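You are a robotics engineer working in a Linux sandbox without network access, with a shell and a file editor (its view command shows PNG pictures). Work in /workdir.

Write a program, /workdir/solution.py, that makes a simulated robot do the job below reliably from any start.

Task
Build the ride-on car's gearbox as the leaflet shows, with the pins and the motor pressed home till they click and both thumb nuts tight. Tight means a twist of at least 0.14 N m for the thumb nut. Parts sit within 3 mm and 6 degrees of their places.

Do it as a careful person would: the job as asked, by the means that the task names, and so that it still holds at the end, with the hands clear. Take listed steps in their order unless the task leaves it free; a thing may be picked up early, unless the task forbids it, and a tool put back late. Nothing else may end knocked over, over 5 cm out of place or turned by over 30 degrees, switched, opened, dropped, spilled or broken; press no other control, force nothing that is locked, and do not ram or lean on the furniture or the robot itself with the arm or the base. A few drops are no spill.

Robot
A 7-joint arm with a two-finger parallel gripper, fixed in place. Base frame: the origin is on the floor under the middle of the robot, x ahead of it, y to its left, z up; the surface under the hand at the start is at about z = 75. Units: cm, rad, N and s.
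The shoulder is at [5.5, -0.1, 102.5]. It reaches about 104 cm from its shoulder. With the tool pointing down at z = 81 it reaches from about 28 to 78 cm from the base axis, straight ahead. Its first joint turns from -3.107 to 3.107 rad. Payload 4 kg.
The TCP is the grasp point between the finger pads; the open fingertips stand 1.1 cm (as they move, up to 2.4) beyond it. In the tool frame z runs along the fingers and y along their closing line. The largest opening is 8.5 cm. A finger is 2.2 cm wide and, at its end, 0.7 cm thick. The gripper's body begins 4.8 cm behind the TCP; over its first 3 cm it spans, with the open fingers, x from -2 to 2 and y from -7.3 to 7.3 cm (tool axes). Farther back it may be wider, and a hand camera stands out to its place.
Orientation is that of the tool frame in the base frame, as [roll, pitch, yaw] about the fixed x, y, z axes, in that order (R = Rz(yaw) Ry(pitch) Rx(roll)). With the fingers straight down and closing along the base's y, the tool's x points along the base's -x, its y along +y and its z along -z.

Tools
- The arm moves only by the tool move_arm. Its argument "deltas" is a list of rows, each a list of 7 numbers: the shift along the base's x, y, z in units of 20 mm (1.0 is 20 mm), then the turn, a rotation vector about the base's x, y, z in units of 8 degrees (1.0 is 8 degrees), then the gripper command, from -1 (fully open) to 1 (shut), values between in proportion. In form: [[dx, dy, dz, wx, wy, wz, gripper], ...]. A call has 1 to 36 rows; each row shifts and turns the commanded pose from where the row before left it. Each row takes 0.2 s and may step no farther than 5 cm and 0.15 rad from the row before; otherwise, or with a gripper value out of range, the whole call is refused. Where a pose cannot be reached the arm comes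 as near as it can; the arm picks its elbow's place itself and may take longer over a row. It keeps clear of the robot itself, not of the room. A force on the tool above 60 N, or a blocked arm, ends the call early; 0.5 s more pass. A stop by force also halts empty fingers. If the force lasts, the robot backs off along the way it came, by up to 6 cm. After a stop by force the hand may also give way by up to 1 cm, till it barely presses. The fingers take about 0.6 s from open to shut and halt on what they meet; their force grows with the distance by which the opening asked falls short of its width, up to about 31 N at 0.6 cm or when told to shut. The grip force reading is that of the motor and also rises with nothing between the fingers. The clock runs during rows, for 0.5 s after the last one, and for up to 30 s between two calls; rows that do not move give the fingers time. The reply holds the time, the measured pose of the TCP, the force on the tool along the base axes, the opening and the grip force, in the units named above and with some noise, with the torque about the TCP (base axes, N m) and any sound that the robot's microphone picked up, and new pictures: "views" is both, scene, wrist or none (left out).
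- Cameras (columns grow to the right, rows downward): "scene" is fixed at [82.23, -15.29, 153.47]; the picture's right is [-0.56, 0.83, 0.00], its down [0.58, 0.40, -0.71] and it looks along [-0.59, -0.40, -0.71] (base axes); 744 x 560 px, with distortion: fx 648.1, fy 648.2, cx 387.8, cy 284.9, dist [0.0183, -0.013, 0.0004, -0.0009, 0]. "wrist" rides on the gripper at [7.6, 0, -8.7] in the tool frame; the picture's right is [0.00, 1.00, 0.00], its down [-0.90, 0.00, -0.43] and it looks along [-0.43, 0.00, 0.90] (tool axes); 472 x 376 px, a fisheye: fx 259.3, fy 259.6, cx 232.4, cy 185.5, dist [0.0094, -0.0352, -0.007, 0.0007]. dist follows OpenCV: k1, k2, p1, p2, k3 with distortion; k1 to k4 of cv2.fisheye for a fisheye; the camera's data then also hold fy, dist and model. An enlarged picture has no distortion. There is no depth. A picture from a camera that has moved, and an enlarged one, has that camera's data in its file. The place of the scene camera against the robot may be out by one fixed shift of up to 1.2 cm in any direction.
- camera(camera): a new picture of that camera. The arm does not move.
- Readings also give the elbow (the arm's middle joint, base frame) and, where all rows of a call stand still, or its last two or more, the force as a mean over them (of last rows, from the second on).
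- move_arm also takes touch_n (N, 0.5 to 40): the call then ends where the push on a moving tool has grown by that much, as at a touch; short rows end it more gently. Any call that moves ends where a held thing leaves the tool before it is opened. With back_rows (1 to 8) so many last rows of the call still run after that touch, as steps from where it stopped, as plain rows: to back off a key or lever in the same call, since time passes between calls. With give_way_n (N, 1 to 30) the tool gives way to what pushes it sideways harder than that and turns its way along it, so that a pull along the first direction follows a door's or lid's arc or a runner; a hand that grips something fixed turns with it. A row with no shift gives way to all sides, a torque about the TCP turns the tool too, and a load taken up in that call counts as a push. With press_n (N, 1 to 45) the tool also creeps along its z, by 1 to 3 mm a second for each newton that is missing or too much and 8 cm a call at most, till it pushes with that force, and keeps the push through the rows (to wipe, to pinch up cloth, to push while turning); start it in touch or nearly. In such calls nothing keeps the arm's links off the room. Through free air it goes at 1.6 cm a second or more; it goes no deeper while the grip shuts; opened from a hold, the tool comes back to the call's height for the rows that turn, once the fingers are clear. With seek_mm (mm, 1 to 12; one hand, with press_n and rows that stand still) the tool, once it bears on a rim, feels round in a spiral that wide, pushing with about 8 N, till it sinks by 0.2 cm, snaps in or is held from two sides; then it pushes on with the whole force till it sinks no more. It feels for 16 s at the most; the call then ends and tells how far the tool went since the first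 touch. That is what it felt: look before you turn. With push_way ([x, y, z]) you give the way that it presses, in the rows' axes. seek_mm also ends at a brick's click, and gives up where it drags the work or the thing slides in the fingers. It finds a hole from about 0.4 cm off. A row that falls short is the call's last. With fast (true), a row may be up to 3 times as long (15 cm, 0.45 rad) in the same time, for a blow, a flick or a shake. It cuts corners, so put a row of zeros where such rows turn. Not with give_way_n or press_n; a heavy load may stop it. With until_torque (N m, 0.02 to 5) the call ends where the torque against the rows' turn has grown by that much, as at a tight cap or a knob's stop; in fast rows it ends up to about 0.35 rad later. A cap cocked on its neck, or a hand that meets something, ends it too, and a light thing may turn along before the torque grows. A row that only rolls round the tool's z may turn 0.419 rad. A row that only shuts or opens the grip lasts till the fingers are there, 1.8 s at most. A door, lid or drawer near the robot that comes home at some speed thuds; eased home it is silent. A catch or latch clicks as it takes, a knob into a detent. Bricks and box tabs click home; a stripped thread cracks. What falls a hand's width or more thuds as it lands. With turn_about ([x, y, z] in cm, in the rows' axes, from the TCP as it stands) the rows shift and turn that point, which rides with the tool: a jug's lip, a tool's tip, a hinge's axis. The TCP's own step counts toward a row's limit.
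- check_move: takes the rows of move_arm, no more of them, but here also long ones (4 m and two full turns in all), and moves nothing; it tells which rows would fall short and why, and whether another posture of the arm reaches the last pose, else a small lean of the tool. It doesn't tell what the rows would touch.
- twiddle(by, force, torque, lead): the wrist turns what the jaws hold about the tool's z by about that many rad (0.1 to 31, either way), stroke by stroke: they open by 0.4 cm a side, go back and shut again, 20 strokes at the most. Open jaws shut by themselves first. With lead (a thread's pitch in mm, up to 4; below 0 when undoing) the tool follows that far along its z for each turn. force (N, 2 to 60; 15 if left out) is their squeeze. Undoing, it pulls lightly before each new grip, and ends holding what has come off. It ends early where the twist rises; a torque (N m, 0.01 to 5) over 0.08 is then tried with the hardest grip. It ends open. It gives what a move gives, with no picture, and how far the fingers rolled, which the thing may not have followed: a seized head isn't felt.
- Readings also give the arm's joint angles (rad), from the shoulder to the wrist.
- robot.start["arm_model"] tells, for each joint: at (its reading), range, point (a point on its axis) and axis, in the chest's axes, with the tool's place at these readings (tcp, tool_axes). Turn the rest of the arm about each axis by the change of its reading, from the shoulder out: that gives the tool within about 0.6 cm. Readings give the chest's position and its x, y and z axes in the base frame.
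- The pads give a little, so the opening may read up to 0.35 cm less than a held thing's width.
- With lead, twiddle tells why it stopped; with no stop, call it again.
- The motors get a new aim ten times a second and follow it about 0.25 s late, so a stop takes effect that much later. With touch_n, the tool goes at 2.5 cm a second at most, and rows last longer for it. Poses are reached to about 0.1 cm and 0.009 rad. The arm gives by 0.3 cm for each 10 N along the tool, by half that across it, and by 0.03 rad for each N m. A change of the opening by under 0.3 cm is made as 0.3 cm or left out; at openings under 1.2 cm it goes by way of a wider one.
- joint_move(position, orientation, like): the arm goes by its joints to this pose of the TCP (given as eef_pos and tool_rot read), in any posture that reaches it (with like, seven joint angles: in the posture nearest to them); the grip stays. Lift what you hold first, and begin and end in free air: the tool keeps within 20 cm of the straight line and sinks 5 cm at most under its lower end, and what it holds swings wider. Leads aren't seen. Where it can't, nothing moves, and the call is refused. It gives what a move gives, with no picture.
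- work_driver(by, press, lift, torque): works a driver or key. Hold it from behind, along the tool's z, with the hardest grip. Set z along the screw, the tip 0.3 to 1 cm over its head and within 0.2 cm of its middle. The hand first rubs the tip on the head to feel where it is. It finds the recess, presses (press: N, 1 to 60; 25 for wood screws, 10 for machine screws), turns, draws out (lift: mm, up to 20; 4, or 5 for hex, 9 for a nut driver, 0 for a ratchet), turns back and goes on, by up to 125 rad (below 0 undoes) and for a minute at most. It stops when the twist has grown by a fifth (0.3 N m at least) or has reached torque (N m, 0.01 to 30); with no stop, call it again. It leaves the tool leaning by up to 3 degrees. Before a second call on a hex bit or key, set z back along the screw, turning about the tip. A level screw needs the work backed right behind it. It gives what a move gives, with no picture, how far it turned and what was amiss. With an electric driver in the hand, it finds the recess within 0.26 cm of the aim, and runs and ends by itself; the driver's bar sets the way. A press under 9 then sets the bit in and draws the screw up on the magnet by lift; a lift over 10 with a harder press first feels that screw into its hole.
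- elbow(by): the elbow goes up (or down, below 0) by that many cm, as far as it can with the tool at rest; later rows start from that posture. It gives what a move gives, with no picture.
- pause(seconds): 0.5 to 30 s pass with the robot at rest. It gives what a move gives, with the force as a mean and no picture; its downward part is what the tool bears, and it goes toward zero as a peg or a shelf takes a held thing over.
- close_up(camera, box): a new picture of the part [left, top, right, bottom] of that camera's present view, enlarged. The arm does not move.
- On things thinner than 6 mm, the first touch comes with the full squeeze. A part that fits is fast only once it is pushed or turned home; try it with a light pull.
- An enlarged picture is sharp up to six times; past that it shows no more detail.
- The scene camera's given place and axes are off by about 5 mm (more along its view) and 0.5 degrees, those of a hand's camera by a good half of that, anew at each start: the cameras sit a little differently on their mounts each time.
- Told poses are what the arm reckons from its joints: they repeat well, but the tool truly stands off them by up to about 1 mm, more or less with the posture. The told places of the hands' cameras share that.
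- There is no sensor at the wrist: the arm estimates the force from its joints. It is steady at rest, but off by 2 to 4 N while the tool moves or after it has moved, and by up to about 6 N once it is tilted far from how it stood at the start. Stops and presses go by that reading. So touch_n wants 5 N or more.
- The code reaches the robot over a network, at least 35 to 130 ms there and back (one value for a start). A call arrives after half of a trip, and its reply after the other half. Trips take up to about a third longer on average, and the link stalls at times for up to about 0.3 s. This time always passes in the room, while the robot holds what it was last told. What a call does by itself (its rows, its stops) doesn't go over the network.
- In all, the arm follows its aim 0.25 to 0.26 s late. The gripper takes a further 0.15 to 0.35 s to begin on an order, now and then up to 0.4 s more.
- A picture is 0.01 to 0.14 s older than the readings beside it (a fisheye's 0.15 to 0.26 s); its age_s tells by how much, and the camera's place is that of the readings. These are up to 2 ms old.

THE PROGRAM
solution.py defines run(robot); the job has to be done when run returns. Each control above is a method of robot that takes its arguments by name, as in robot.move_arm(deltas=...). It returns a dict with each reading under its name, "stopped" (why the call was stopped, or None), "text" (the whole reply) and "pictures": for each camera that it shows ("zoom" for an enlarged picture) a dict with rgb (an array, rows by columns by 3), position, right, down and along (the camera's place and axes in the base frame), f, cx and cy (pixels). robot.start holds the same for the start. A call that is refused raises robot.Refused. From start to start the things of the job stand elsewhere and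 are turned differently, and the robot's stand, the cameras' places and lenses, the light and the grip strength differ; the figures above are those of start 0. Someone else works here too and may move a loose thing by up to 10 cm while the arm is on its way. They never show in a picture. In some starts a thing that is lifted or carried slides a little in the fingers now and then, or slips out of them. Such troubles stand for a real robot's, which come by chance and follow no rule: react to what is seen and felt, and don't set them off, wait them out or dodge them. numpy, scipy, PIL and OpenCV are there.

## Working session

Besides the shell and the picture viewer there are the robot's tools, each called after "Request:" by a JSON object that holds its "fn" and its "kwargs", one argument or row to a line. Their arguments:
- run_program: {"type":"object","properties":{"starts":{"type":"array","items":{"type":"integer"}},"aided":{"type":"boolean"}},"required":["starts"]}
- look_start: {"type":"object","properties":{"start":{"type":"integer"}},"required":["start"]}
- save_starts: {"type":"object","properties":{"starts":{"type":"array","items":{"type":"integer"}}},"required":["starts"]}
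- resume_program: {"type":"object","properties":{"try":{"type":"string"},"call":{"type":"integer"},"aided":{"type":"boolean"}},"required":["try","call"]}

Start 0 reads:
clock: 0.0
eef_pos: [11.95, -45.61, 103.95]
tool_rot: [3.141, 0.0, 3.14]
force: [0.0, 0.0, 0.0]
wrist_torque: [0.0, 0.0, 0.0]
grip_width: 8.51
grasp_force: 0.1
joint angles: [-1.442, 0.372, 0.003, 1.415, -0.002, 1.354, -1.696]
elbow: [7.4, -15.22, 141.69]
chest position: [-0.01, 0.0, 102.51]
chest axes: [[1.0, -0.0004, 0.0], [0.0004, 1.0, 0.0], [0.0, 0.0, 1.0]]
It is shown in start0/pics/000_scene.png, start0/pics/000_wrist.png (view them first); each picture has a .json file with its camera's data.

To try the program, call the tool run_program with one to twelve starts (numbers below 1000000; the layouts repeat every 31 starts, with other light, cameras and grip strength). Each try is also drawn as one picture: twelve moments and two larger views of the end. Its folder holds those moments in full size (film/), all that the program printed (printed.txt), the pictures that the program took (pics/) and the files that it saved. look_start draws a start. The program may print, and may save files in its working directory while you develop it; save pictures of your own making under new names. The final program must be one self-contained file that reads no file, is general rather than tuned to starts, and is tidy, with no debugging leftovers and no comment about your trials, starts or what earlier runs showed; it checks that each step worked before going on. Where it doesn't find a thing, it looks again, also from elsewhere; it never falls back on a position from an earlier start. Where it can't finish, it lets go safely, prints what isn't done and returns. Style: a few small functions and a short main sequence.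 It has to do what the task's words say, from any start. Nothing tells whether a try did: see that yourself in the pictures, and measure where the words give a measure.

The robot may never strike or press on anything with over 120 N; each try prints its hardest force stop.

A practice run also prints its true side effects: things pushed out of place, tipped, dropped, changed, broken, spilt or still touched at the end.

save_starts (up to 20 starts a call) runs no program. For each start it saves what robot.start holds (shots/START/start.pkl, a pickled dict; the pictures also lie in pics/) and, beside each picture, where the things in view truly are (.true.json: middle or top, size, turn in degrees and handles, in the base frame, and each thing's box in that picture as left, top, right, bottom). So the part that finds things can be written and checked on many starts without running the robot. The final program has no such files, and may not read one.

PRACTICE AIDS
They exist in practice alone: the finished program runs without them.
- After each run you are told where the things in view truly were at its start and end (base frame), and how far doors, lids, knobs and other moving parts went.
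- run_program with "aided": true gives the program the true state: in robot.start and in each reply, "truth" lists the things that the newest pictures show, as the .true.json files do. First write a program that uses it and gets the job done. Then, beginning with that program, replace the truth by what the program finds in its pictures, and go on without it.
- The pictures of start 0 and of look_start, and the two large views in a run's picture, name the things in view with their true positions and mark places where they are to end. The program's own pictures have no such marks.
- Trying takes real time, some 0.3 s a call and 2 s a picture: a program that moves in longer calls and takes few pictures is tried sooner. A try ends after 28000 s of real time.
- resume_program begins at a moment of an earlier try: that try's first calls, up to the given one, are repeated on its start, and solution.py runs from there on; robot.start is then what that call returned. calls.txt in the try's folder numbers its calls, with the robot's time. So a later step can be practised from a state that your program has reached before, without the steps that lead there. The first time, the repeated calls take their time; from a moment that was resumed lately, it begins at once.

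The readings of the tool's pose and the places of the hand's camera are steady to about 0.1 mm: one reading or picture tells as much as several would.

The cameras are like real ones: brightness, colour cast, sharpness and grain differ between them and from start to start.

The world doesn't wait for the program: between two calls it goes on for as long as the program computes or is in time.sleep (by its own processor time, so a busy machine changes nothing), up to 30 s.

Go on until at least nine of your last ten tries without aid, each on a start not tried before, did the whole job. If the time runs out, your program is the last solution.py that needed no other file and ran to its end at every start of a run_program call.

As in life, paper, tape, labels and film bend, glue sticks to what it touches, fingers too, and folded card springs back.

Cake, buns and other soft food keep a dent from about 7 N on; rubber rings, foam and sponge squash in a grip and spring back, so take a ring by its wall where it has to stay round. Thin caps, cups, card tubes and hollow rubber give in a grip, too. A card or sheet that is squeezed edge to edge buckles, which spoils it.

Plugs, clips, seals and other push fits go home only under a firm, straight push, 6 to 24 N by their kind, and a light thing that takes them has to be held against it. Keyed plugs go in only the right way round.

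```bash
cd /workdir; ls -laR . | head -50; cat start0/pics/*.json; nproc; free -g; python3 -c "import cv2, numpy, scipy; print(cv2.__version__, numpy.__version__, scipy.__version__)"; python3 --version
```

```text
.:
total 16
drwxr-xr-x  4 agent agent 4096 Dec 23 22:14 .
drwxr-xr-x 22 root  root  4096 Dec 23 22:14 ..
drwxr-xr-x  2 agent agent 4096 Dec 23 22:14 pics
drwxr-xr-x  3 agent agent 4096 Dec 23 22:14 start0

./pics:
total 8
drwxr-xr-x 2 agent agent 4096 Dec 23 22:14 .
drwxr-xr-x 4 agent agent 4096 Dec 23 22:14 ..

./start0:
total 12
drwxr-xr-x 3 agent agent 4096 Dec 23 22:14 .
drwxr-xr-x 4 agent agent 4096 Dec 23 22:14 ..
drwxr-xr-x 2 agent agent 4096 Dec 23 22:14 pics

./start0/pics:
total 912
drwxr-xr-x 2 agent agent   4096 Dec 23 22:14 .
drwxr-xr-x 3 agent agent   4096 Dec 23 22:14 ..
-rw-r--r-- 1 agent agent    275 Jan  1  1970 000_scene.json
-rw-r--r-- 1 agent agent 686803 Jan  1  1970 000_scene.png
-rw-r--r-- 1 agent agent    269 Jan  1  1970 000_wrist.json
-rw-r--r-- 1 agent agent 225848 Jan  1  1970 000_wrist.png
{"position": [82.23, -15.29, 153.47], "right": [-0.5606, 0.8281, 0.0], "down": [0.5843, 0.3955, -0.7087], "along": [-0.5869, -0.3972, -0.7055], "f": 648.1, "cx": 387.8, "cy": 284.9, "fy": 648.2, "dist": [0.0183, -0.013, 0.0004, -0.0009, 0], "model": "radial", "age_s": 0.105}{"position": [4.31, -45.6, 112.63], "right": [-0.0001, 1.0, 0.0009], "down": [0.9027, -0.0004, 0.4303], "along": [0.4303, 0.0009, -0.9027], "f": 259.3, "cx": 232.4, "cy": 185.5, "fy": 259.6, "dist": [0.0094, -0.0352, -0.007, 0.0007], "model": "fisheye", "age_s": 0.194}2
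               total        used        free      shared  buff/cache   available
Mem:               3           0           3           0           0           3
Swap:              0           0           0
4.12.0 2.3.5 1.16.1
Python 3.13.15
```

View /workdir/start0/pics/000_scene.png

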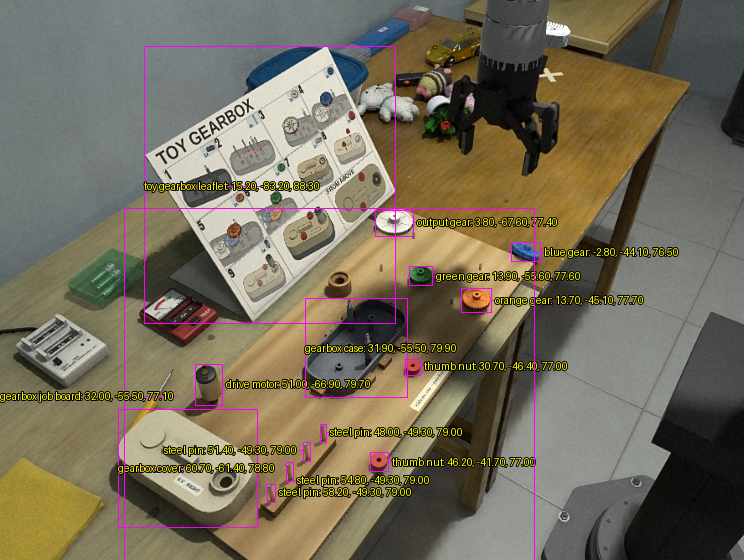

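View /workdir/start0/pics/000_wrist.png

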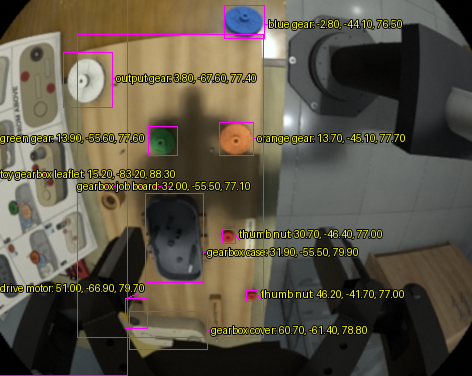

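Request:
{"fn": "save_starts", "kwargs": {
  "starts": [0,1,2,3,4,5,6,7,8,9,10,11,12,13,14,15]
}}

```text
shots/0: start.pkl, pics/000_scene.true.json, pics/000_wrist.true.json
shots/1: start.pkl, pics/000_scene.true.json, pics/000_wrist.true.json
shots/2: start.pkl, pics/000_scene.true.json, pics/000_wrist.true.json
shots/3: start.pkl, pics/000_scene.true.json, pics/000_wrist.true.json
shots/4: start.pkl, pics/000_scene.true.json, pics/000_wrist.true.json
shots/5: start.pkl, pics/000_scene.true.json, pics/000_wrist.true.json
shots/6: start.pkl, pics/000_scene.true.json, pics/000_wrist.true.json
shots/7: start.pkl, pics/000_scene.true.json, pics/000_wrist.true.json
shots/8: start.pkl, pics/000_scene.true.json, pics/000_wrist.true.json
shots/9: start.pkl, pics/000_scene.true.json, pics/000_wrist.true.json
shots/10: start.pkl, pics/000_scene.true.json, pics/000_wrist.true.json
shots/11: start.pkl, pics/000_scene.true.json, pics/000_wrist.true.json
shots/12: start.pkl, pics/000_scene.true.json, pics/000_wrist.true.json
shots/13: start.pkl, pics/000_scene.true.json, pics/000_wrist.true.json
shots/14: start.pkl, pics/000_scene.true.json, pics/000_wrist.true.json
shots/15: start.pkl, pics/000_scene.true.json, pics/000_wrist.true.json
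```

Request:
{"fn": "look_start", "kwargs": {
  "start": 1
}}

```text
clock: 0.0
eef_pos: [26.64, -37.48, 104.71]
tool_rot: [3.142, 0.0, -3.141]
force: [0.0, 0.0, 0.0]
wrist_torque: [0.0, 0.0, 0.0]
grip_width: 8.53
grasp_force: 0.1
joint angles: [-1.051, 0.291, 0.028, 1.506, -0.009, 1.342, -2.063]
elbow: [11.6, -10.82, 142.8]
chest position: [0.01, 0.01, 102.48]
chest axes: [[1.0, 0.0002, 0.0], [-0.0002, 1.0, 0.0], [0.0, 0.0, 1.0]]
pictures: runs/002_start1/pics/000_scene.png, runs/002_start1/pics/000_wrist.png
```

```bash
cd /workdir; ls shots/0 shots/0/pics; cat shots/0/pics/000_scene.true.json; echo; python3 -c "
import pickle
d=pickle.load(open('shots/0/start.pkl','rb'))
for k,v in d.items():
    if k=='pictures':
        for c,p in v.items():
            print(c,{a:(b if a!='rgb' else b.shape) for a,b in p.items()})
    else: print(k,v)
"
```

```text
shots/0:
pics
start.pkl

shots/0/pics:
000_scene.json
000_scene.png
000_scene.true.json
000_wrist.json
000_wrist.png
000_wrist.true.json
{"time_s": 0.0, "things": [{"name": "output gear", "centre": [3.8, -67.6, 77.4], "size": [6.7, 6.7, 2.0], "yaw": 161.0, "tilt": 0, "foot_top_z": [76.4, 78.4], "box": [375, 210, 413, 236]}, {"name": "blue gear", "centre": [-2.8, -44.1, 76.5], "size": [4.9, 4.9, 2.6], "yaw": 141.0, "tilt": 27, "foot_top_z": [73.8, 79.1], "box": [511, 242, 540, 261]}, {"name": "orange gear", "centre": [13.7, -45.1, 77.7], "size": [4.3, 4.3, 2.6], "yaw": 161.0, "tilt": 0, "foot_top_z": [76.4, 79.0], "box": [461, 288, 491, 312]}, {"name": "green gear", "centre": [13.9, -55.6, 77.6], "size": [3.7, 3.7, 2.4], "yaw": -42.0, "tilt": 0, "foot_top_z": [76.4, 78.8], "box": [409, 266, 432, 285]}, {"name": "gearbox cover", "centre": [60.7, -61.4, 78.8], "size": [18.0, 8.8, 4.9], "yaw": 93.0, "tilt": 0, "foot_top_z":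 [76.4, 81.3], "box": [118, 409, 257, 527]}, {"name": "steel pin", "centre": [58.2, -49.3, 79.0], "size": [0.5, 0.5, 5.2], "yaw": 180.0, "tilt": 0, "foot_top_z": [76.4, 81.6], "box": [267, 484, 275, 502]}, {"name": "steel pin", "centre": [54.8, -49.3, 79.0], "size": [0.5, 0.5, 5.2], "yaw": 180.0, "tilt": 0, "foot_top_z": [76.4, 81.6], "box": [286, 462, 293, 481]}, {"name": "steel pin", "centre": [51.4, -49.3, 79.0], "size": [0.5, 0.5, 5.2], "yaw": 180.0, "tilt": 0, "foot_top_z": [76.4, 81.6], "box": [303, 442, 310, 461]}, {"name": "steel pin", "centre": [48.0, -49.3, 79.0], "size": [0.5, 0.5, 5.2], "yaw": 180.0, "tilt": 0, "foot_top_z": [76.4, 81.6], "box": [320, 424, 326, 442]}, {"name": "thumb nut", "centre": [30.7, -46.4, 77.0], "size": [2.2, 2.2, 1.3], "yaw": -28.0, "tilt": 0, "foot_top_z": [76.4, 77.7], "box": [405, 359, 420, 375]}, {"name": "thumb nut", "centre": [46.2, -41.7, 77.0], "size": [2.2, 2.2, 1.3], "yaw": -146.0, "tilt": 0, "foot_top_z": [76.4, 77.7], "box": [370, 452, 388, 471]}, {"name": "drive motor", "centre": [51.0, -66.9, 79.7], "size": [2.8, 2.8, 6.7], "yaw": 54.0, "tilt": 0, "foot_top_z": [76.4, 83.1], "box": [195, 364, 222, 405]}, {"name": "gearbox case", "centre": [31.9, -55.5, 79.9], "size": [18.0, 8.8, 7.1], "yaw": 180.0, "tilt": 0, "foot_top_z": [76.4, 83.5], "box": [305, 298, 407, 397]}, {"name": "gearbox job board", "centre": [32.0, -55.5, 77.1], "size": [66.0, 28.0, 4.2], "yaw": 180.0, "tilt": 0, "foot_top_z": [75.0, 79.2], "box": [124, 208, 534, 581]}, {"name": "toy gearbox leaflet", "centre": [15.2, -83.2, 88.3], "size": [42.0, 19.3, 26.5], "yaw": -180.0, "tilt": 0, "foot_top_z": [75.0, 101.5], "box": [144, 46, 395, 323]}]}
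stopped None
text clock: 0.0
eef_pos: [11.95, -45.61, 103.95]
tool_rot: [3.141, 0.0, 3.14]
force: [0.0, 0.0, 0.0]
wrist_torque: [0.0, 0.0, 0.0]
grip_width: 8.51
grasp_force: 0.1
joint angles: [-1.442, 0.372, 0.003, 1.415, -0.002, 1.354, -1.696]
elbow: [7.4, -15.22, 141.69]
chest position: [-0.01, 0.0, 102.51]
chest axes: [[1.0, -0.0004, 0.0], [0.0004, 1.0, 0.0], [0.0, 0.0, 1.0]]
clock 0.0
eef_pos [11.95, -45.61, 103.95]
tool_rot [3.141, 0.0, 3.14]
force [0.0, 0.0, 0.0]
wrist_torque [0.0, 0.0, 0.0]
grip_width 8.51
grasp_force 0.1
joint angles [-1.442, 0.372, 0.003, 1.415, -0.002, 1.354, -1.696]
elbow [7.4, -15.22, 141.69]
chest position [-0.01, 0.0, 102.51]
chest axes [[1.0, -0.0004, 0.0], [0.0004, 1.0, 0.0], [0.0, 0.0, 1.0]]
scene {'position': array([ 82.23, -15.29, 153.47]), 'right': array([-0.5606,  0.8281,  0.    ]), 'down': array([ 0.5843,  0.3955, -0.7087]), 'along': array([-0.5869, -0.3972, -0.7055]), 'f': 648.1, 'cx': 387.8, 'cy': 284.9, 'fy': 648.2, 'dist': array([ 0.0183, -0.013 ,  0.0004, -0.0009,  0.    ]), 'model': 'radial', 'age_s': 0.105, 'rgb': (560, 744, 3)}
wrist {'position': array([  4.31, -45.6 , 112.63]), 'right': array([-1.e-04,  1.e+00,  9.e-04]), 'down': array([ 9.027e-01, -4.000e-04,  4.303e-01]), 'along': array([ 4.303e-01,  9.000e-04, -9.027e-01]), 'f': 259.3, 'cx': 232.4, 'cy': 185.5, 'fy': 259.6, 'dist': array([ 0.0094, -0.0352, -0.007 ,  0.0007]), 'model': 'fisheye', 'age_s': 0.194, 'rgb': (376, 472, 3)}
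arm_model {'at': [-1.44147, 0.37176, 0.00349, 1.41599, -0.00157, 1.35403, -1.69733], 'range': [[-3.05433, 3.05433], [-2.19911, 2.19911], [-3.05433, 3.05433], [0.03491, 2.53073], [-3.05433, 3.05433], [-2.04204, 2.04204], [-3.05433, 3.05433]], 'point': [[6.0, 0.0, -12.84], [5.47, -0.07, 0.0], [5.82, -7.73, 19.6], [7.44, -15.23, 39.2], [10.62, -35.34, 34.71], [11.94, -45.61, 32.43], [11.96, -45.6, 15.69]], 'axis': [[0.0, 0.0, 1.0], [0.9917, 0.1289, 0.0], [-0.0468, 0.3603, -0.9317], [0.9921, 0.1257, -0.0013], [-0.1224, 0.9689, 0.2152], [0.9921, 0.1253, 0.0002], [-0.0002, -0.0002, 1.0]], 'slides': [False, False, False, False, False, False, False], 'tcp': [11.96, -45.6, 1.48], 'tool_axes': [[-1.0, 0.0008, -0.0002], [0.0008, 1.0, 0.0002], [0.0002, 0.0002, -1.0]]}
```

View /workdir/runs/002_start1/pics/000_scene.png

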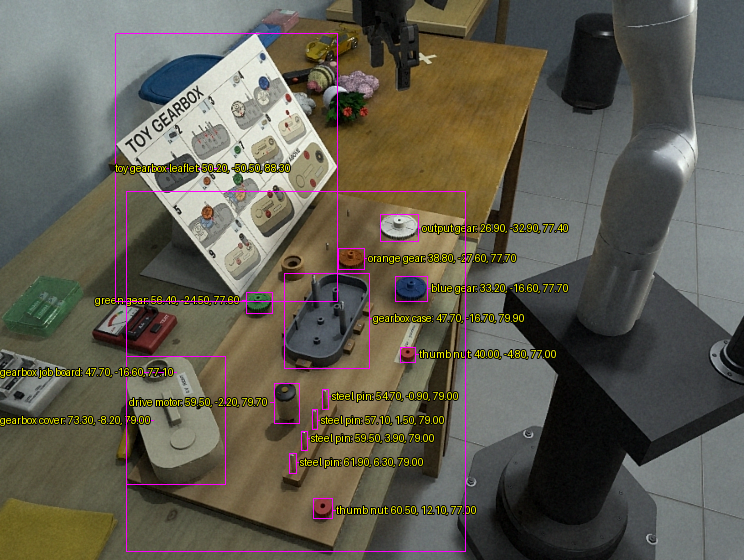

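Request:
{"fn": "save_starts", "kwargs": {
  "starts": [16,17,18,19]
}}

```text
shots/16: start.pkl, pics/000_scene.true.json, pics/000_wrist.true.json
shots/17: start.pkl, pics/000_scene.true.json, pics/000_wrist.true.json
shots/18: start.pkl, pics/000_scene.true.json, pics/000_wrist.true.json
shots/19: start.pkl, pics/000_scene.true.json, pics/000_wrist.true.json
```

```bash
cd /workdir; cat > solution.py <<'E'
import numpy as np
def run(robot):
    print([a for a in dir(robot) if not a.startswith('_')])
    for box in ([140,40,400,325],[140,40,280,200],[250,40,400,190],[150,150,290,325],[260,130,400,290],[295,285,420,405],[110,400,270,535],[170,350,240,420],[250,410,350,530],[310,200,550,320]):
        r=robot.close_up(camera='scene',box=box)
        print(r['text'])
        print({k:(v if k!='rgb' else v.shape) for k,v in r['pictures']['zoom'].items()})
    r=robot.close_up(camera='wrist',box=[130,180,220,290])
    print({k:(v if k!='rgb' else v.shape) for k,v in r['pictures']['zoom'].items()})
    print(r.keys())
E
python3 - <<'E'
import json,pickle,numpy as np
from PIL import Image
for s in range(20):
    d=pickle.load(open(f'shots/{s}/start.pkl','rb'))
    T=json.load(open(f'shots/{s}/pics/000_scene.true.json'))['things']
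    b=[t for t in T if 'board' in t['name']][0]
    print(s,'eef',d['eef_pos'],d['tool_rot'],'cam',d['pictures']['scene']['position'],d['pictures']['scene']['f'],d['pictures']['wrist']['f'],'board',b['centre'],b['yaw'], d['chest position'])
    a=np.radians(b['yaw']);R=np.array([[np.cos(a),np.sin(a)],[-np.sin(a),np.cos(a)]])
    for t in T:
        p=R@(np.array(t['centre'][:2])-b['centre'][:2])
        print('   ',t['name'],np.round(p,1),t['centre'][2],t['size'],(t['yaw']-b['yaw']+180)%360-180,t['tilt'])
ims=[Image.open(f'shots/{s}/pics/000_scene.png') for s in range(20)]
for k in range(0,20,4):
    W=Image.new('RGB',(744*2,560*2))
    for i in range(4): W.paste(ims[k+i],(744*(i%2),560*(i//2)))
    W.save(f'/tmp/m{k}.png')
E
```

```text
0 eef [11.95, -45.61, 103.95] [3.141, 0.0, 3.14] cam [ 82.23 -15.29 153.47] 648.1 259.3 board [32.0, -55.5, 77.1] 180.0 [-0.01, 0.0, 102.51]
    output gear [28.2 12.1] 77.4 [6.7, 6.7, 2.0] -19.0 0
    blue gear [ 34.8 -11.4] 76.5 [4.9, 4.9, 2.6] -39.0 27
    orange gear [ 18.3 -10.4] 77.7 [4.3, 4.3, 2.6] -19.0 0
    green gear [18.1  0.1] 77.6 [3.7, 3.7, 2.4] 138.0 0
    gearbox cover [-28.7   5.9] 78.8 [18.0, 8.8, 4.9] -87.0 0
    steel pin [-26.2  -6.2] 79.0 [0.5, 0.5, 5.2] 0.0 0
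    steel pin [-22.8  -6.2] 79.0 [0.5, 0.5, 5.2] 0.0 0
    steel pin [-19.4  -6.2] 79.0 [0.5, 0.5, 5.2] 0.0 0
    steel pin [-16.   -6.2] 79.0 [0.5, 0.5, 5.2] 0.0 0
    thumb nut [ 1.3 -9.1] 77.0 [2.2, 2.2, 1.3] 152.0 0
    thumb nut [-14.2 -13.8] 77.0 [2.2, 2.2, 1.3] 34.0 0
    drive motor [-19.   11.4] 79.7 [2.8, 2.8, 6.7] -126.0 0
    gearbox case [0.1 0. ] 79.9 [18.0, 8.8, 7.1] 0.0 0
    gearbox job board [0. 0.] 77.1 [66.0, 28.0, 4.2] 0.0 0
    toy gearbox leaflet [16.8 27.7] 88.3 [42.0, 19.3, 26.5] 0.0 0
1 eef [26.64, -37.48, 104.71] [3.142, 0.0, -3.141] cam [ 70.99  50.18 150.41] 645.4 259.3 board [47.7, -16.6, 77.1] -135.0 [0.01, 0.01, 102.48]
    output gear [26.2 -3.2] 77.4 [6.7, 6.7, 2.0] 24.0 0
    blue gear [ 10.3 -10.3] 77.7 [4.9, 4.9, 2.6] 126.0 0
    orange gear [14.1  1.5] 77.7 [4.3, 4.3, 2.6] 85.0 0
    green gear [-0.6 11.7] 77.6 [3.7, 3.7, 2.4] -119.0 0
    gearbox cover [-24.   12.2] 79.0 [18.0, 8.8, 4.9] 47.0 2
    steel pin [-26.2  -6.2] 79.0 [0.5, 0.5, 5.2] 0.0 0
    steel pin [-22.8  -6.2] 79.0 [0.5, 0.5, 5.2] 0.0 0
    steel pin [-19.4  -6.2] 79.0 [0.5, 0.5, 5.2] 0.0 0
    steel pin [-16.1  -6.2] 79.0 [0.5, 0.5, 5.2] 0.0 0
    thumb nut [ -2.9 -13.8] 77.0 [2.2, 2.2, 1.3] -49.0 0
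    thumb nut [-29.3 -11.2] 77.0 [2.2, 2.2, 1.3] -52.0 0
    drive motor [-18.5  -1.8] 79.7 [2.8, 2.8, 6.7] 159.0 0
    toy gearbox leaflet [22.2 25.7] 88.3 [42.0, 19.3, 26.5] -1.0 0
    gearbox case [0.1 0.1] 79.9 [18.0, 8.8, 7.1] 0.0 0
    gearbox job board [0. 0.] 77.1 [66.0, 28.0, 4.2] 0.0 0Traceback (most recent call last):
  File "<stdin>", line 6, in <module>
IndexError: list index out of range
```

Request:
{"fn": "run_program", "kwargs": {
  "starts": [0],
  "aided": true
}}

```text
start 0: the program ran to its end; ended at 1 s after 11 calls; force stops 0; side effects: none; picture: runs/004_start0/film.png
truly, at the start (base frame, cm): output gear middle [3.8, -67.6, 77.4], turned 161.0 degrees; blue gear middle [-2.8, -44.1, 76.5], turned 141.0 degrees; orange gear middle [13.7, -45.1, 77.7], turned 161.0 degrees; green gear middle [13.9, -55.6, 77.6], turned -42.0 degrees; gearbox cover middle [60.7, -61.4, 78.8], turned 93.0 degrees; steel pin middle [58.2, -49.3, 79.0], turned 180.0 degrees; steel pin middle [54.8, -49.3, 79.0], turned 180.0 degrees; steel pin middle [51.4, -49.3, 79.0], turned 180.0 degrees; steel pin middle [48.0, -49.3, 79.0], turned 180.0 degrees; thumb nut middle [30.7, -46.4, 77.0], turned -28.0 degrees; thumb nut middle [46.2, -41.7, 77.0], turned -146.0 degrees; drive motor middle [51.0, -66.9, 79.7], turned 54.0 degrees; gearbox case middle [31.9, -55.5, 79.9], turned 180.0 degrees; gearbox job board middle [32.0, -55.5, 77.1], turned 180.0 degrees; toy gearbox leaflet middle [15.2, -83.2, 88.3], turned -180.0 degrees
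truly, at the end (base frame, cm): output gear middle [3.8, -67.6, 77.4], turned 161.0 degrees; blue gear middle [-2.8, -44.1, 76.5], turned 141.0 degrees; orange gear middle [13.7, -45.1, 77.7], turned 161.0 degrees; green gear middle [13.9, -55.6, 77.6], turned -42.0 degrees; gearbox cover middle [60.7, -61.4, 78.8], turned 93.0 degrees; steel pin middle [58.2, -49.3, 79.0], turned 180.0 degrees; steel pin middle [54.8, -49.3, 79.0], turned 180.0 degrees; steel pin middle [51.4, -49.3, 79.0], turned 180.0 degrees; steel pin middle [48.0, -49.3, 79.0], turned 180.0 degrees; thumb nut middle [30.7, -46.4, 77.0], turned -28.0 degrees; thumb nut middle [46.2, -41.7, 77.0], turned -146.0 degrees; drive motor middle [51.0, -66.9, 79.7], turned 54.0 degrees; gearbox case middle [31.9, -55.5, 79.9], turned 180.0 degrees; gearbox job board middle [32.0, -55.5, 77.1], turned 180.0 degrees; toy gearbox leaflet middle [15.2, -83.2, 88.3], turned -180.0 degrees
 'rgb': (564, 744, 3)}
3.23 times; it has an f, cx and cy of its own
{'position': array([ 82.23, -15.29, 153.47]), 'right': array([-0.5606,  0.8281,  0.    ]), 'down': array([ 0.5843,  0.3955, -0.7087]), 'along': array([-0.5869, -0.3972, -0.7055]), 'f': 2092.7, 'cx': 912.3, 'cy': 435.1, 'age_s': 0.111, 'rgb': (564, 744, 3)}
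3.53 times; it has an f, cx and cy of its own
{'position': array([ 82.23, -15.29, 153.47]), 'right': array([-0.5606,  0.8281,  0.    ]), 'down': array([ 0.5843,  0.3955, -0.7087]), 'along': array([-0.5869, -0.3972, -0.7055]), 'f': 2288.5, 'cx': 575.8, 'cy': 546.4, 'age_s': 0.114, 'rgb': (564, 744, 3)}
4.71 times; it has an f, cx and cy of its own
{'position': array([ 82.23, -15.29, 153.47]), 'right': array([-0.5606,  0.8281,  0.    ]), 'down': array([ 0.5843,  0.3955, -0.7087]), 'along': array([-0.5869, -0.3972, -0.7055]), 'f': 3050.8, 'cx': 514.4, 'cy': -0.5, 'age_s': 0.084, 'rgb': (564, 744, 3)}
4.19 times; it has an f, cx and cy of its own
{'position': array([ 82.23, -15.29, 153.47]), 'right': array([-0.5606,  0.8281,  0.    ]), 'down': array([ 0.5843,  0.3955, -0.7087]), 'along': array([-0.5869, -0.3972, -0.7055]), 'f': 2717.5, 'cx': 1197.5, 'cy': -480.4, 'age_s': 0.11, 'rgb': (564, 744, 3)}
8.08 times; it has an f, cx and cy of its own
{'position': array([ 82.23, -15.29, 153.47]), 'right': array([-0.5606,  0.8281,  0.    ]), 'down': array([ 0.5843,  0.3955, -0.7087]), 'along': array([-0.5869, -0.3972, -0.7055]), 'f': 5236.8, 'cx': 1844.7, 'cy': -524.7, 'age_s': 0.113, 'rgb': (564, 744, 3)}
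4.72 times; it has an f, cx and cy of its own
{'position': array([ 82.23, -15.29, 153.47]), 'right': array([-0.5606,  0.8281,  0.    ]), 'down': array([ 0.5843,  0.3955, -0.7087]), 'along': array([-0.5869, -0.3972, -0.7055]), 'f': 3061.5, 'cx': 785.5, 'cy': -589.8, 'age_s': 0.083, 'rgb': (564, 744, 3)}
3.10 times; it has an f, cx and cy of its own
{'position': array([ 82.23, -15.29, 153.47]), 'right': array([-0.5606,  0.8281,  0.    ]), 'down': array([ 0.5843,  0.3955, -0.7087]), 'along': array([-0.5869, -0.3972, -0.7055]), 'f': 2009.4, 'cx': 241.1, 'cy': 359.3, 'age_s': 0.086, 'rgb': (564, 744, 3)}
{'position': array([  4.33, -45.6 , 112.63]), 'right': array([-5.e-04,  1.e+00,  1.e-03]), 'down': array([0.9027, 0.    , 0.4303]), 'along': array([ 0.4303,  0.0011, -0.9027]), 'f': 995.1, 'cx': 480.2, 'cy': 22.1, 'age_s': 0.211, 'rgb': (472, 472, 3)}
dict_keys(['stopped', 'text', '3.84 times; it has an f, cx and cy of its own', 'truth', 'pictures'])
```

```bash
cd /workdir; ls runs/004_start0 runs/004_start0/*/; head -c 1500 runs/004_start0/printed.txt; cat runs/004_start0/calls.txt
python3 - <<'E'
import json,pickle,numpy as np
from PIL import Image
for s in range(20):
    d=pickle.load(open(f'shots/{s}/start.pkl','rb'))
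    T=json.load(open(f'shots/{s}/pics/000_scene.true.json'))['things']
    T+=[t for t in json.load(open(f'shots/{s}/pics/000_wrist.true.json'))['things'] if not any(t['centre']==u['centre'] for u in T)]
    b=[t for t in T if 'case' in t['name']][0]
    print(s,'eef',d['eef_pos'],d['tool_rot'],'cam',d['pictures']['scene']['position'],d['pictures']['scene']['f'],d['pictures']['wrist']['f'],'case',b['centre'],b['yaw'], d['chest position'])
    a=np.radians(b['yaw']);R=np.array([[np.cos(a),np.sin(a)],[-np.sin(a),np.cos(a)]])
    o=[]
    for t in T:
        p=R@(np.array(t['centre'][:2])-b['centre'][:2])
        o.append('%s %.1f,%.1f,%.1f y%d t%d'%(t['name'].replace('gearbox ','').replace(' gear','').replace('steel ',''),*p,t['centre'][2],(t['yaw']-b['yaw']+180)%360-180,t['tilt']))
    print('    ','; '.join(o))
ims=[Image.open(f'shots/{s}/pics/000_scene.png') for s in range(20)]
for k in range(0,20,4):
    W=Image.new('RGB',(744*2,560*2))
    for i in range(4): W.paste(ims[k+i],(744*(i%2),560*(i//2)))
    W.save(f'/tmp/m{k}.png')
E
```

```text
runs/004_start0:
calls.txt
film
film.png
pics
printed.txt
solution.py

runs/004_start0/film/:
00_0s.png
01_0s.png
02_0s.png
03_0s.png
04_0s.png
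05_0s.png
06_1s.png
07_1s.png
08_1s.png
09_1s.png
10_1s.png
11_1s.png

runs/004_start0/pics/:
000_scene.json
000_scene.png
000_wrist.json
000_wrist.png
001_zoom.json
001_zoom.png
002_zoom.json
002_zoom.png
003_zoom.json
003_zoom.png
004_zoom.json
004_zoom.png
005_zoom.json
005_zoom.png
006_zoom.json
006_zoom.png
007_zoom.json
007_zoom.png
008_zoom.json
008_zoom.png
009_zoom.json
009_zoom.png
010_zoom.json
010_zoom.png
011_zoom.json
011_zoom.png
['Refused', 'start']
1.98 times; it has an f, cx and cy of its own
{'position': array([ 82.23, -15.29, 153.47]), 'right': array([-0.5606,  0.8281,  0.    ]), 'down': array([ 0.5843,  0.3955, -0.7087]), 'along': array([-0.5869, -0.3972, -0.7055]), 'f': 1285.7, 'cx': 604.6, 'cy': 484.8, 'age_s': 0.112, 'rgb': (564, 744, 3)}
3.54 times; it has an f, cx and cy of its own
{'position': array([ 82.23, -15.29, 153.47]), 'right': array([-0.5606,  0.8281,  0.    ]), 'down': array([ 0.5843,  0.3955, -0.7087]), 'along': array([-0.5869, -0.3972, -0.7055]), 'f': 2292.1, 'cx': 998.5, 'cy': 863.7, 'age_s': 0.115, 'rgb': (564, 744, 3)}
3.77 times; it has an f, cx and cy of its own
{'position': array([ 82.23, -15.29, 153.47]), 'right': array([-0.5606,  0.8281,  0.    ]), 'down': array([ 0.5843,  0.3955, -0.7087]), 'along': array([-0.5869, -0.3972, -0.7055]), 'f': 2444.4, 'cx': 608.1, 'cy': 921.6, 'age_s': 0.085, 'rgb': (564, 744, 3)}
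3.23 times; it has an f, cx and cy of its own
{'position': array([ 82.23, -15.29, 153.47]), 'right': array([-0.5606,  0.8281,  0.    ]), 'down': array([ 0.5843,  0.3955, -0.7087]), 'along': array([-0.5869, -0.3972, -0.7055]), 'f': 2092.7, 'cx': 912.3, 'cy': 435.1, 'age_s': 0.111, 'rgb': (564, 744, 3)}
3.53 times; it has an f, cx and cy of its own
{'position': array([ 82.23, -15.29, 153.47]), 'right': array([-0.5606,  0.8281,  0.    ]), 'down': array([ 0.5843,  0.3955, -0.7087]), 'along': array([-0.5869, -0.3972, -0.7055]), 'f': 2288.5, 'cx': 575.8, 'cy': 546.4, 'a1 0.0 s close_up
2 0.1 s close_up
3 0.2 s close_up
4 0.2 s close_up
5 0.3 s close_up
6 0.4 s close_up
7 0.4 s close_up
8 0.5 s close_up
9 0.6 s close_up
10 0.7 s close_up
11 0.7 s close_up
0 eef [11.95, -45.61, 103.95] [3.141, 0.0, 3.14] cam [ 82.23 -15.29 153.47] 648.1 259.3 case [31.9, -55.5, 79.9] 180.0 [-0.01, 0.0, 102.51]
     output 28.1,12.1,77.4 y-19 t0; blue 34.7,-11.4,76.5 y-39 t27; orange 18.2,-10.4,77.7 y-19 t0; green 18.0,0.1,77.6 y138 t0; cover -28.8,5.9,78.8 y-87 t0; pin -26.3,-6.2,79.0 y0 t0; pin -22.9,-6.2,79.0 y0 t0; pin -19.5,-6.2,79.0 y0 t0; pin -16.1,-6.2,79.0 y0 t0; thumb nut 1.2,-9.1,77.0 y152 t0; thumb nut -14.3,-13.8,77.0 y34 t0; drive motor -19.1,11.4,79.7 y-126 t0; case 0.0,0.0,79.9 y0 t0; job board -0.1,-0.0,77.1 y0 t0; toy leaflet 16.7,27.7,88.3 y0 t0
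1 eef [26.64, -37.48, 104.71] [3.142, 0.0, -3.141] cam [ 70.99  50.18 150.41] 645.4 259.3 case [47.7, -16.7, 79.9] -135.0 [0.01, 0.01, 102.48]
     output 26.2,-3.3,77.4 y24 t0; blue 10.2,-10.3,77.7 y126 t0; orange 14.0,1.4,77.7 y85 t0; green -0.6,11.7,77.6 y-119 t0; cover -24.1,12.1,79.0 y47 t2; pin -26.3,-6.2,79.0 y0 t0; pin -22.9,-6.2,79.0 y0 t0; pin -19.5,-6.2,79.0 y0 t0; pin -16.1,-6.2,79.0 y0 t0; thumb nut -3.0,-13.9,77.0 y-49 t0; thumb nut -29.4,-11.3,77.0 y-52 t0; drive motor -18.6,-1.9,79.7 y159 t0; toy leaflet 22.1,25.7,88.3 y-1 t0; case 0.0,0.0,79.9 y0 t0; job board -0.1,-0.1,77.1 y0 t0Traceback (most recent call last):
  File "<stdin>", line 7, in <module>
IndexError: list index out of range
```

```bash
cd /workdir; 
python3 - <<'E'
import json,pickle,numpy as np
from PIL import Image
for s in range(20):
    d=pickle.load(open(f'shots/{s}/start.pkl','rb'))
    T=json.load(open(f'shots/{s}/pics/000_scene.true.json'))['things']
    T+=[t for t in json.load(open(f'shots/{s}/pics/000_wrist.true.json'))['things'] if not any(t['centre']==u['centre'] for u in T)]
    bb=[t for t in T if 'case' in t['name']]
    if not bb:
        print(s,T);continue
    b=bb[0]
    print(s,'eef',d['eef_pos'],d['tool_rot'],'cam',d['pictures']['scene']['position'],d['pictures']['scene']['f'],d['pictures']['wrist']['f'],'case',b['centre'],b['yaw'], d['chest position'])
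    a=np.radians(b['yaw']);R=np.array([[np.cos(a),np.sin(a)],[-np.sin(a),np.cos(a)]])
    o=[]
    for t in T:
        p=R@(np.array(t['centre'][:2])-b['centre'][:2])
        o.append('%s %.1f,%.1f,%.1f y%d t%d'%(t['name'].replace('gearbox ','').replace(' gear','').replace('steel ',''),*p,t['centre'][2],(t['yaw']-b['yaw']+180)%360-180,t['tilt']))
    print('    ','; '.join(o))
ims=[Image.open(f'shots/{s}/pics/000_scene.png') for s in range(20)]
for k in range(0,20,4):
    W=Image.new('RGB',(744*2,560*2))
    for i in range(4): W.paste(ims[k+i],(744*(i%2),560*(i//2)))
    W.save(f'/tmp/m{k}.png')
E
```

```text
0 eef [11.95, -45.61, 103.95] [3.141, 0.0, 3.14] cam [ 82.23 -15.29 153.47] 648.1 259.3 case [31.9, -55.5, 79.9] 180.0 [-0.01, 0.0, 102.51]
     output 28.1,12.1,77.4 y-19 t0; blue 34.7,-11.4,76.5 y-39 t27; orange 18.2,-10.4,77.7 y-19 t0; green 18.0,0.1,77.6 y138 t0; cover -28.8,5.9,78.8 y-87 t0; pin -26.3,-6.2,79.0 y0 t0; pin -22.9,-6.2,79.0 y0 t0; pin -19.5,-6.2,79.0 y0 t0; pin -16.1,-6.2,79.0 y0 t0; thumb nut 1.2,-9.1,77.0 y152 t0; thumb nut -14.3,-13.8,77.0 y34 t0; drive motor -19.1,11.4,79.7 y-126 t0; case 0.0,0.0,79.9 y0 t0; job board -0.1,-0.0,77.1 y0 t0; toy leaflet 16.7,27.7,88.3 y0 t0
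1 eef [26.64, -37.48, 104.71] [3.142, 0.0, -3.141] cam [ 70.99  50.18 150.41] 645.4 259.3 case [47.7, -16.7, 79.9] -135.0 [0.01, 0.01, 102.48]
     output 26.2,-3.3,77.4 y24 t0; blue 10.2,-10.3,77.7 y126 t0; orange 14.0,1.4,77.7 y85 t0; green -0.6,11.7,77.6 y-119 t0; cover -24.1,12.1,79.0 y47 t2; pin -26.3,-6.2,79.0 y0 t0; pin -22.9,-6.2,79.0 y0 t0; pin -19.5,-6.2,79.0 y0 t0; pin -16.1,-6.2,79.0 y0 t0; thumb nut -3.0,-13.9,77.0 y-49 t0; thumb nut -29.4,-11.3,77.0 y-52 t0; drive motor -18.6,-1.9,79.7 y159 t0; toy leaflet 22.1,25.7,88.3 y-1 t0; case 0.0,0.0,79.9 y0 t0; job board -0.1,-0.1,77.1 y0 t0
2 [{'name': 'output gear', 'centre': [47.7, -53.0, 77.4], 'size': [6.7, 6.7, 2.0], 'yaw': 43.0, 'tilt': 0, 'foot_top_z': [76.4, 78.4], 'box': [346, 220, 381, 246]}, {'name': 'blue gear', 'centre': [40.1, -23.5, 76.4], 'size': [4.9, 4.9, 2.6], 'yaw': 90.0, 'tilt': 13, 'foot_top_z': [74.4, 78.5], 'box': [422, 321, 451, 348]}, {'name': 'orange gear', 'centre': [51.6, -35.1, 77.7], 'size': [4.3, 4.3, 2.6], 'yaw': -157.0, 'tilt': 0, 'foot_top_z': [76.4, 79.0], 'box': [348, 283, 373, 303]}, {'name': 'green gear', 'centre': [33.4, -30.2, 76.3], 'size': [3.7, 3.7, 2.4], 'yaw': 89.0, 'tilt': 35, 'foot_top_z': [73.9, 78.7], 'box': [452, 292, 474, 314]}, {'name': 'gearbox cover', 'centre': [86.5, -17.2, 79.0], 'size': [18.0, 8.8, 4.9], 'yaw': -29.0, 'tilt': 1, 'foot_top_z': [76.4, 81.6], 'box': [102, 362, 221, 439]}, {'name': 'steel pin', 'centre': [76.0, -0.8, 79.0], 'size': [0.5, 0.5, 5.2], 'yaw': -135.0, 'tilt': 0, 'foot_top_z': [76.4, 81.6], 'box': [231, 462, 238, 479]}, {'name': 'steel pin', 'centre': [73.6, -3.2, 79.0], 'size': [0.5, 0.5, 5.2], 'yaw': -135.0, 'tilt': 0, 'foot_top_z': [76.4, 81.6], 'box': [247, 446, 253, 462]}, {'name': 'steel pin', 'centre': [71.2, -5.6, 79.0], 'size':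 [0.5, 0.5, 5.2], 'yaw': -135.0, 'tilt': 0, 'foot_top_z': [76.4, 81.6], 'box': [262, 430, 268, 446]}, {'name': 'steel pin', 'centre': [68.8, -8.0, 79.0], 'size': [0.5, 0.5, 5.2], 'yaw': -135.0, 'tilt': 0, 'foot_top_z': [76.4, 81.6], 'box': [276, 414, 282, 431]}, {'name': 'thumb nut', 'centre': [49.4, -18.3, 77.0], 'size': [2.2, 2.2, 1.3], 'yaw': 60.0, 'tilt': 0, 'foot_top_z': [76.4, 77.7], 'box': [384, 356, 397, 369]}, {'name': 'thumb nut', 'centre': [75.5, -5.5, 77.0], 'size': [2.2, 2.2, 1.3], 'yaw': -90.0, 'tilt': 0, 'foot_top_z': [76.4, 77.7], 'box': [230, 445, 246, 461]}, {'name': 'drive motor', 'centre': [77.3, -26.4, 79.7], 'size': [2.8, 2.8, 6.7], 'yaw': 35.0, 'tilt': 0, 'foot_top_z': [76.4, 83.1], 'box': [206, 323, 227, 358]}]
3 eef [45.13, -8.8, 109.27] [-3.141, 0.0, 3.141] cam [ 90.19  51.63 145.38] 720.5 259.3 case [65.3, -20.2, 79.9] -135.0 [-0.0, -0.01, 102.48]
     output 33.8,-5.8,77.1 y-163 t21; blue 12.1,-8.4,77.7 y-178 t0; orange 13.2,3.3,77.7 y-170 t0; green -3.3,-8.1,77.6 y-176 t0; cover -26.0,8.4,78.8 y57 t0; pin -26.3,-6.2,79.0 y0 t0; pin -22.9,-6.2,79.0 y0 t0; pin -19.5,-6.2,79.0 y0 t0; pin -16.1,-6.2,79.0 y0 t0; thumb nut -9.3,-12.0,77.0 y-19 t0; thumb nut -14.1,-0.3,77.0 y-132 t0; drive motor -1.1,-13.7,79.7 y172 t0; case 0.0,0.0,79.9 y0 t0; job board -0.1,0.0,77.1 y0 t0
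4 eef [42.93, -33.27, 106.12] [3.139, 0.0, 3.141] cam [-25.74 -54.25 145.05] 676.0 259.3 case [47.7, -16.7, 79.9] -135.0 [0.01, 0.0, 102.49]Traceback (most recent call last):
  File "<stdin>", line 16, in <module>
KeyError: 'yaw'
```

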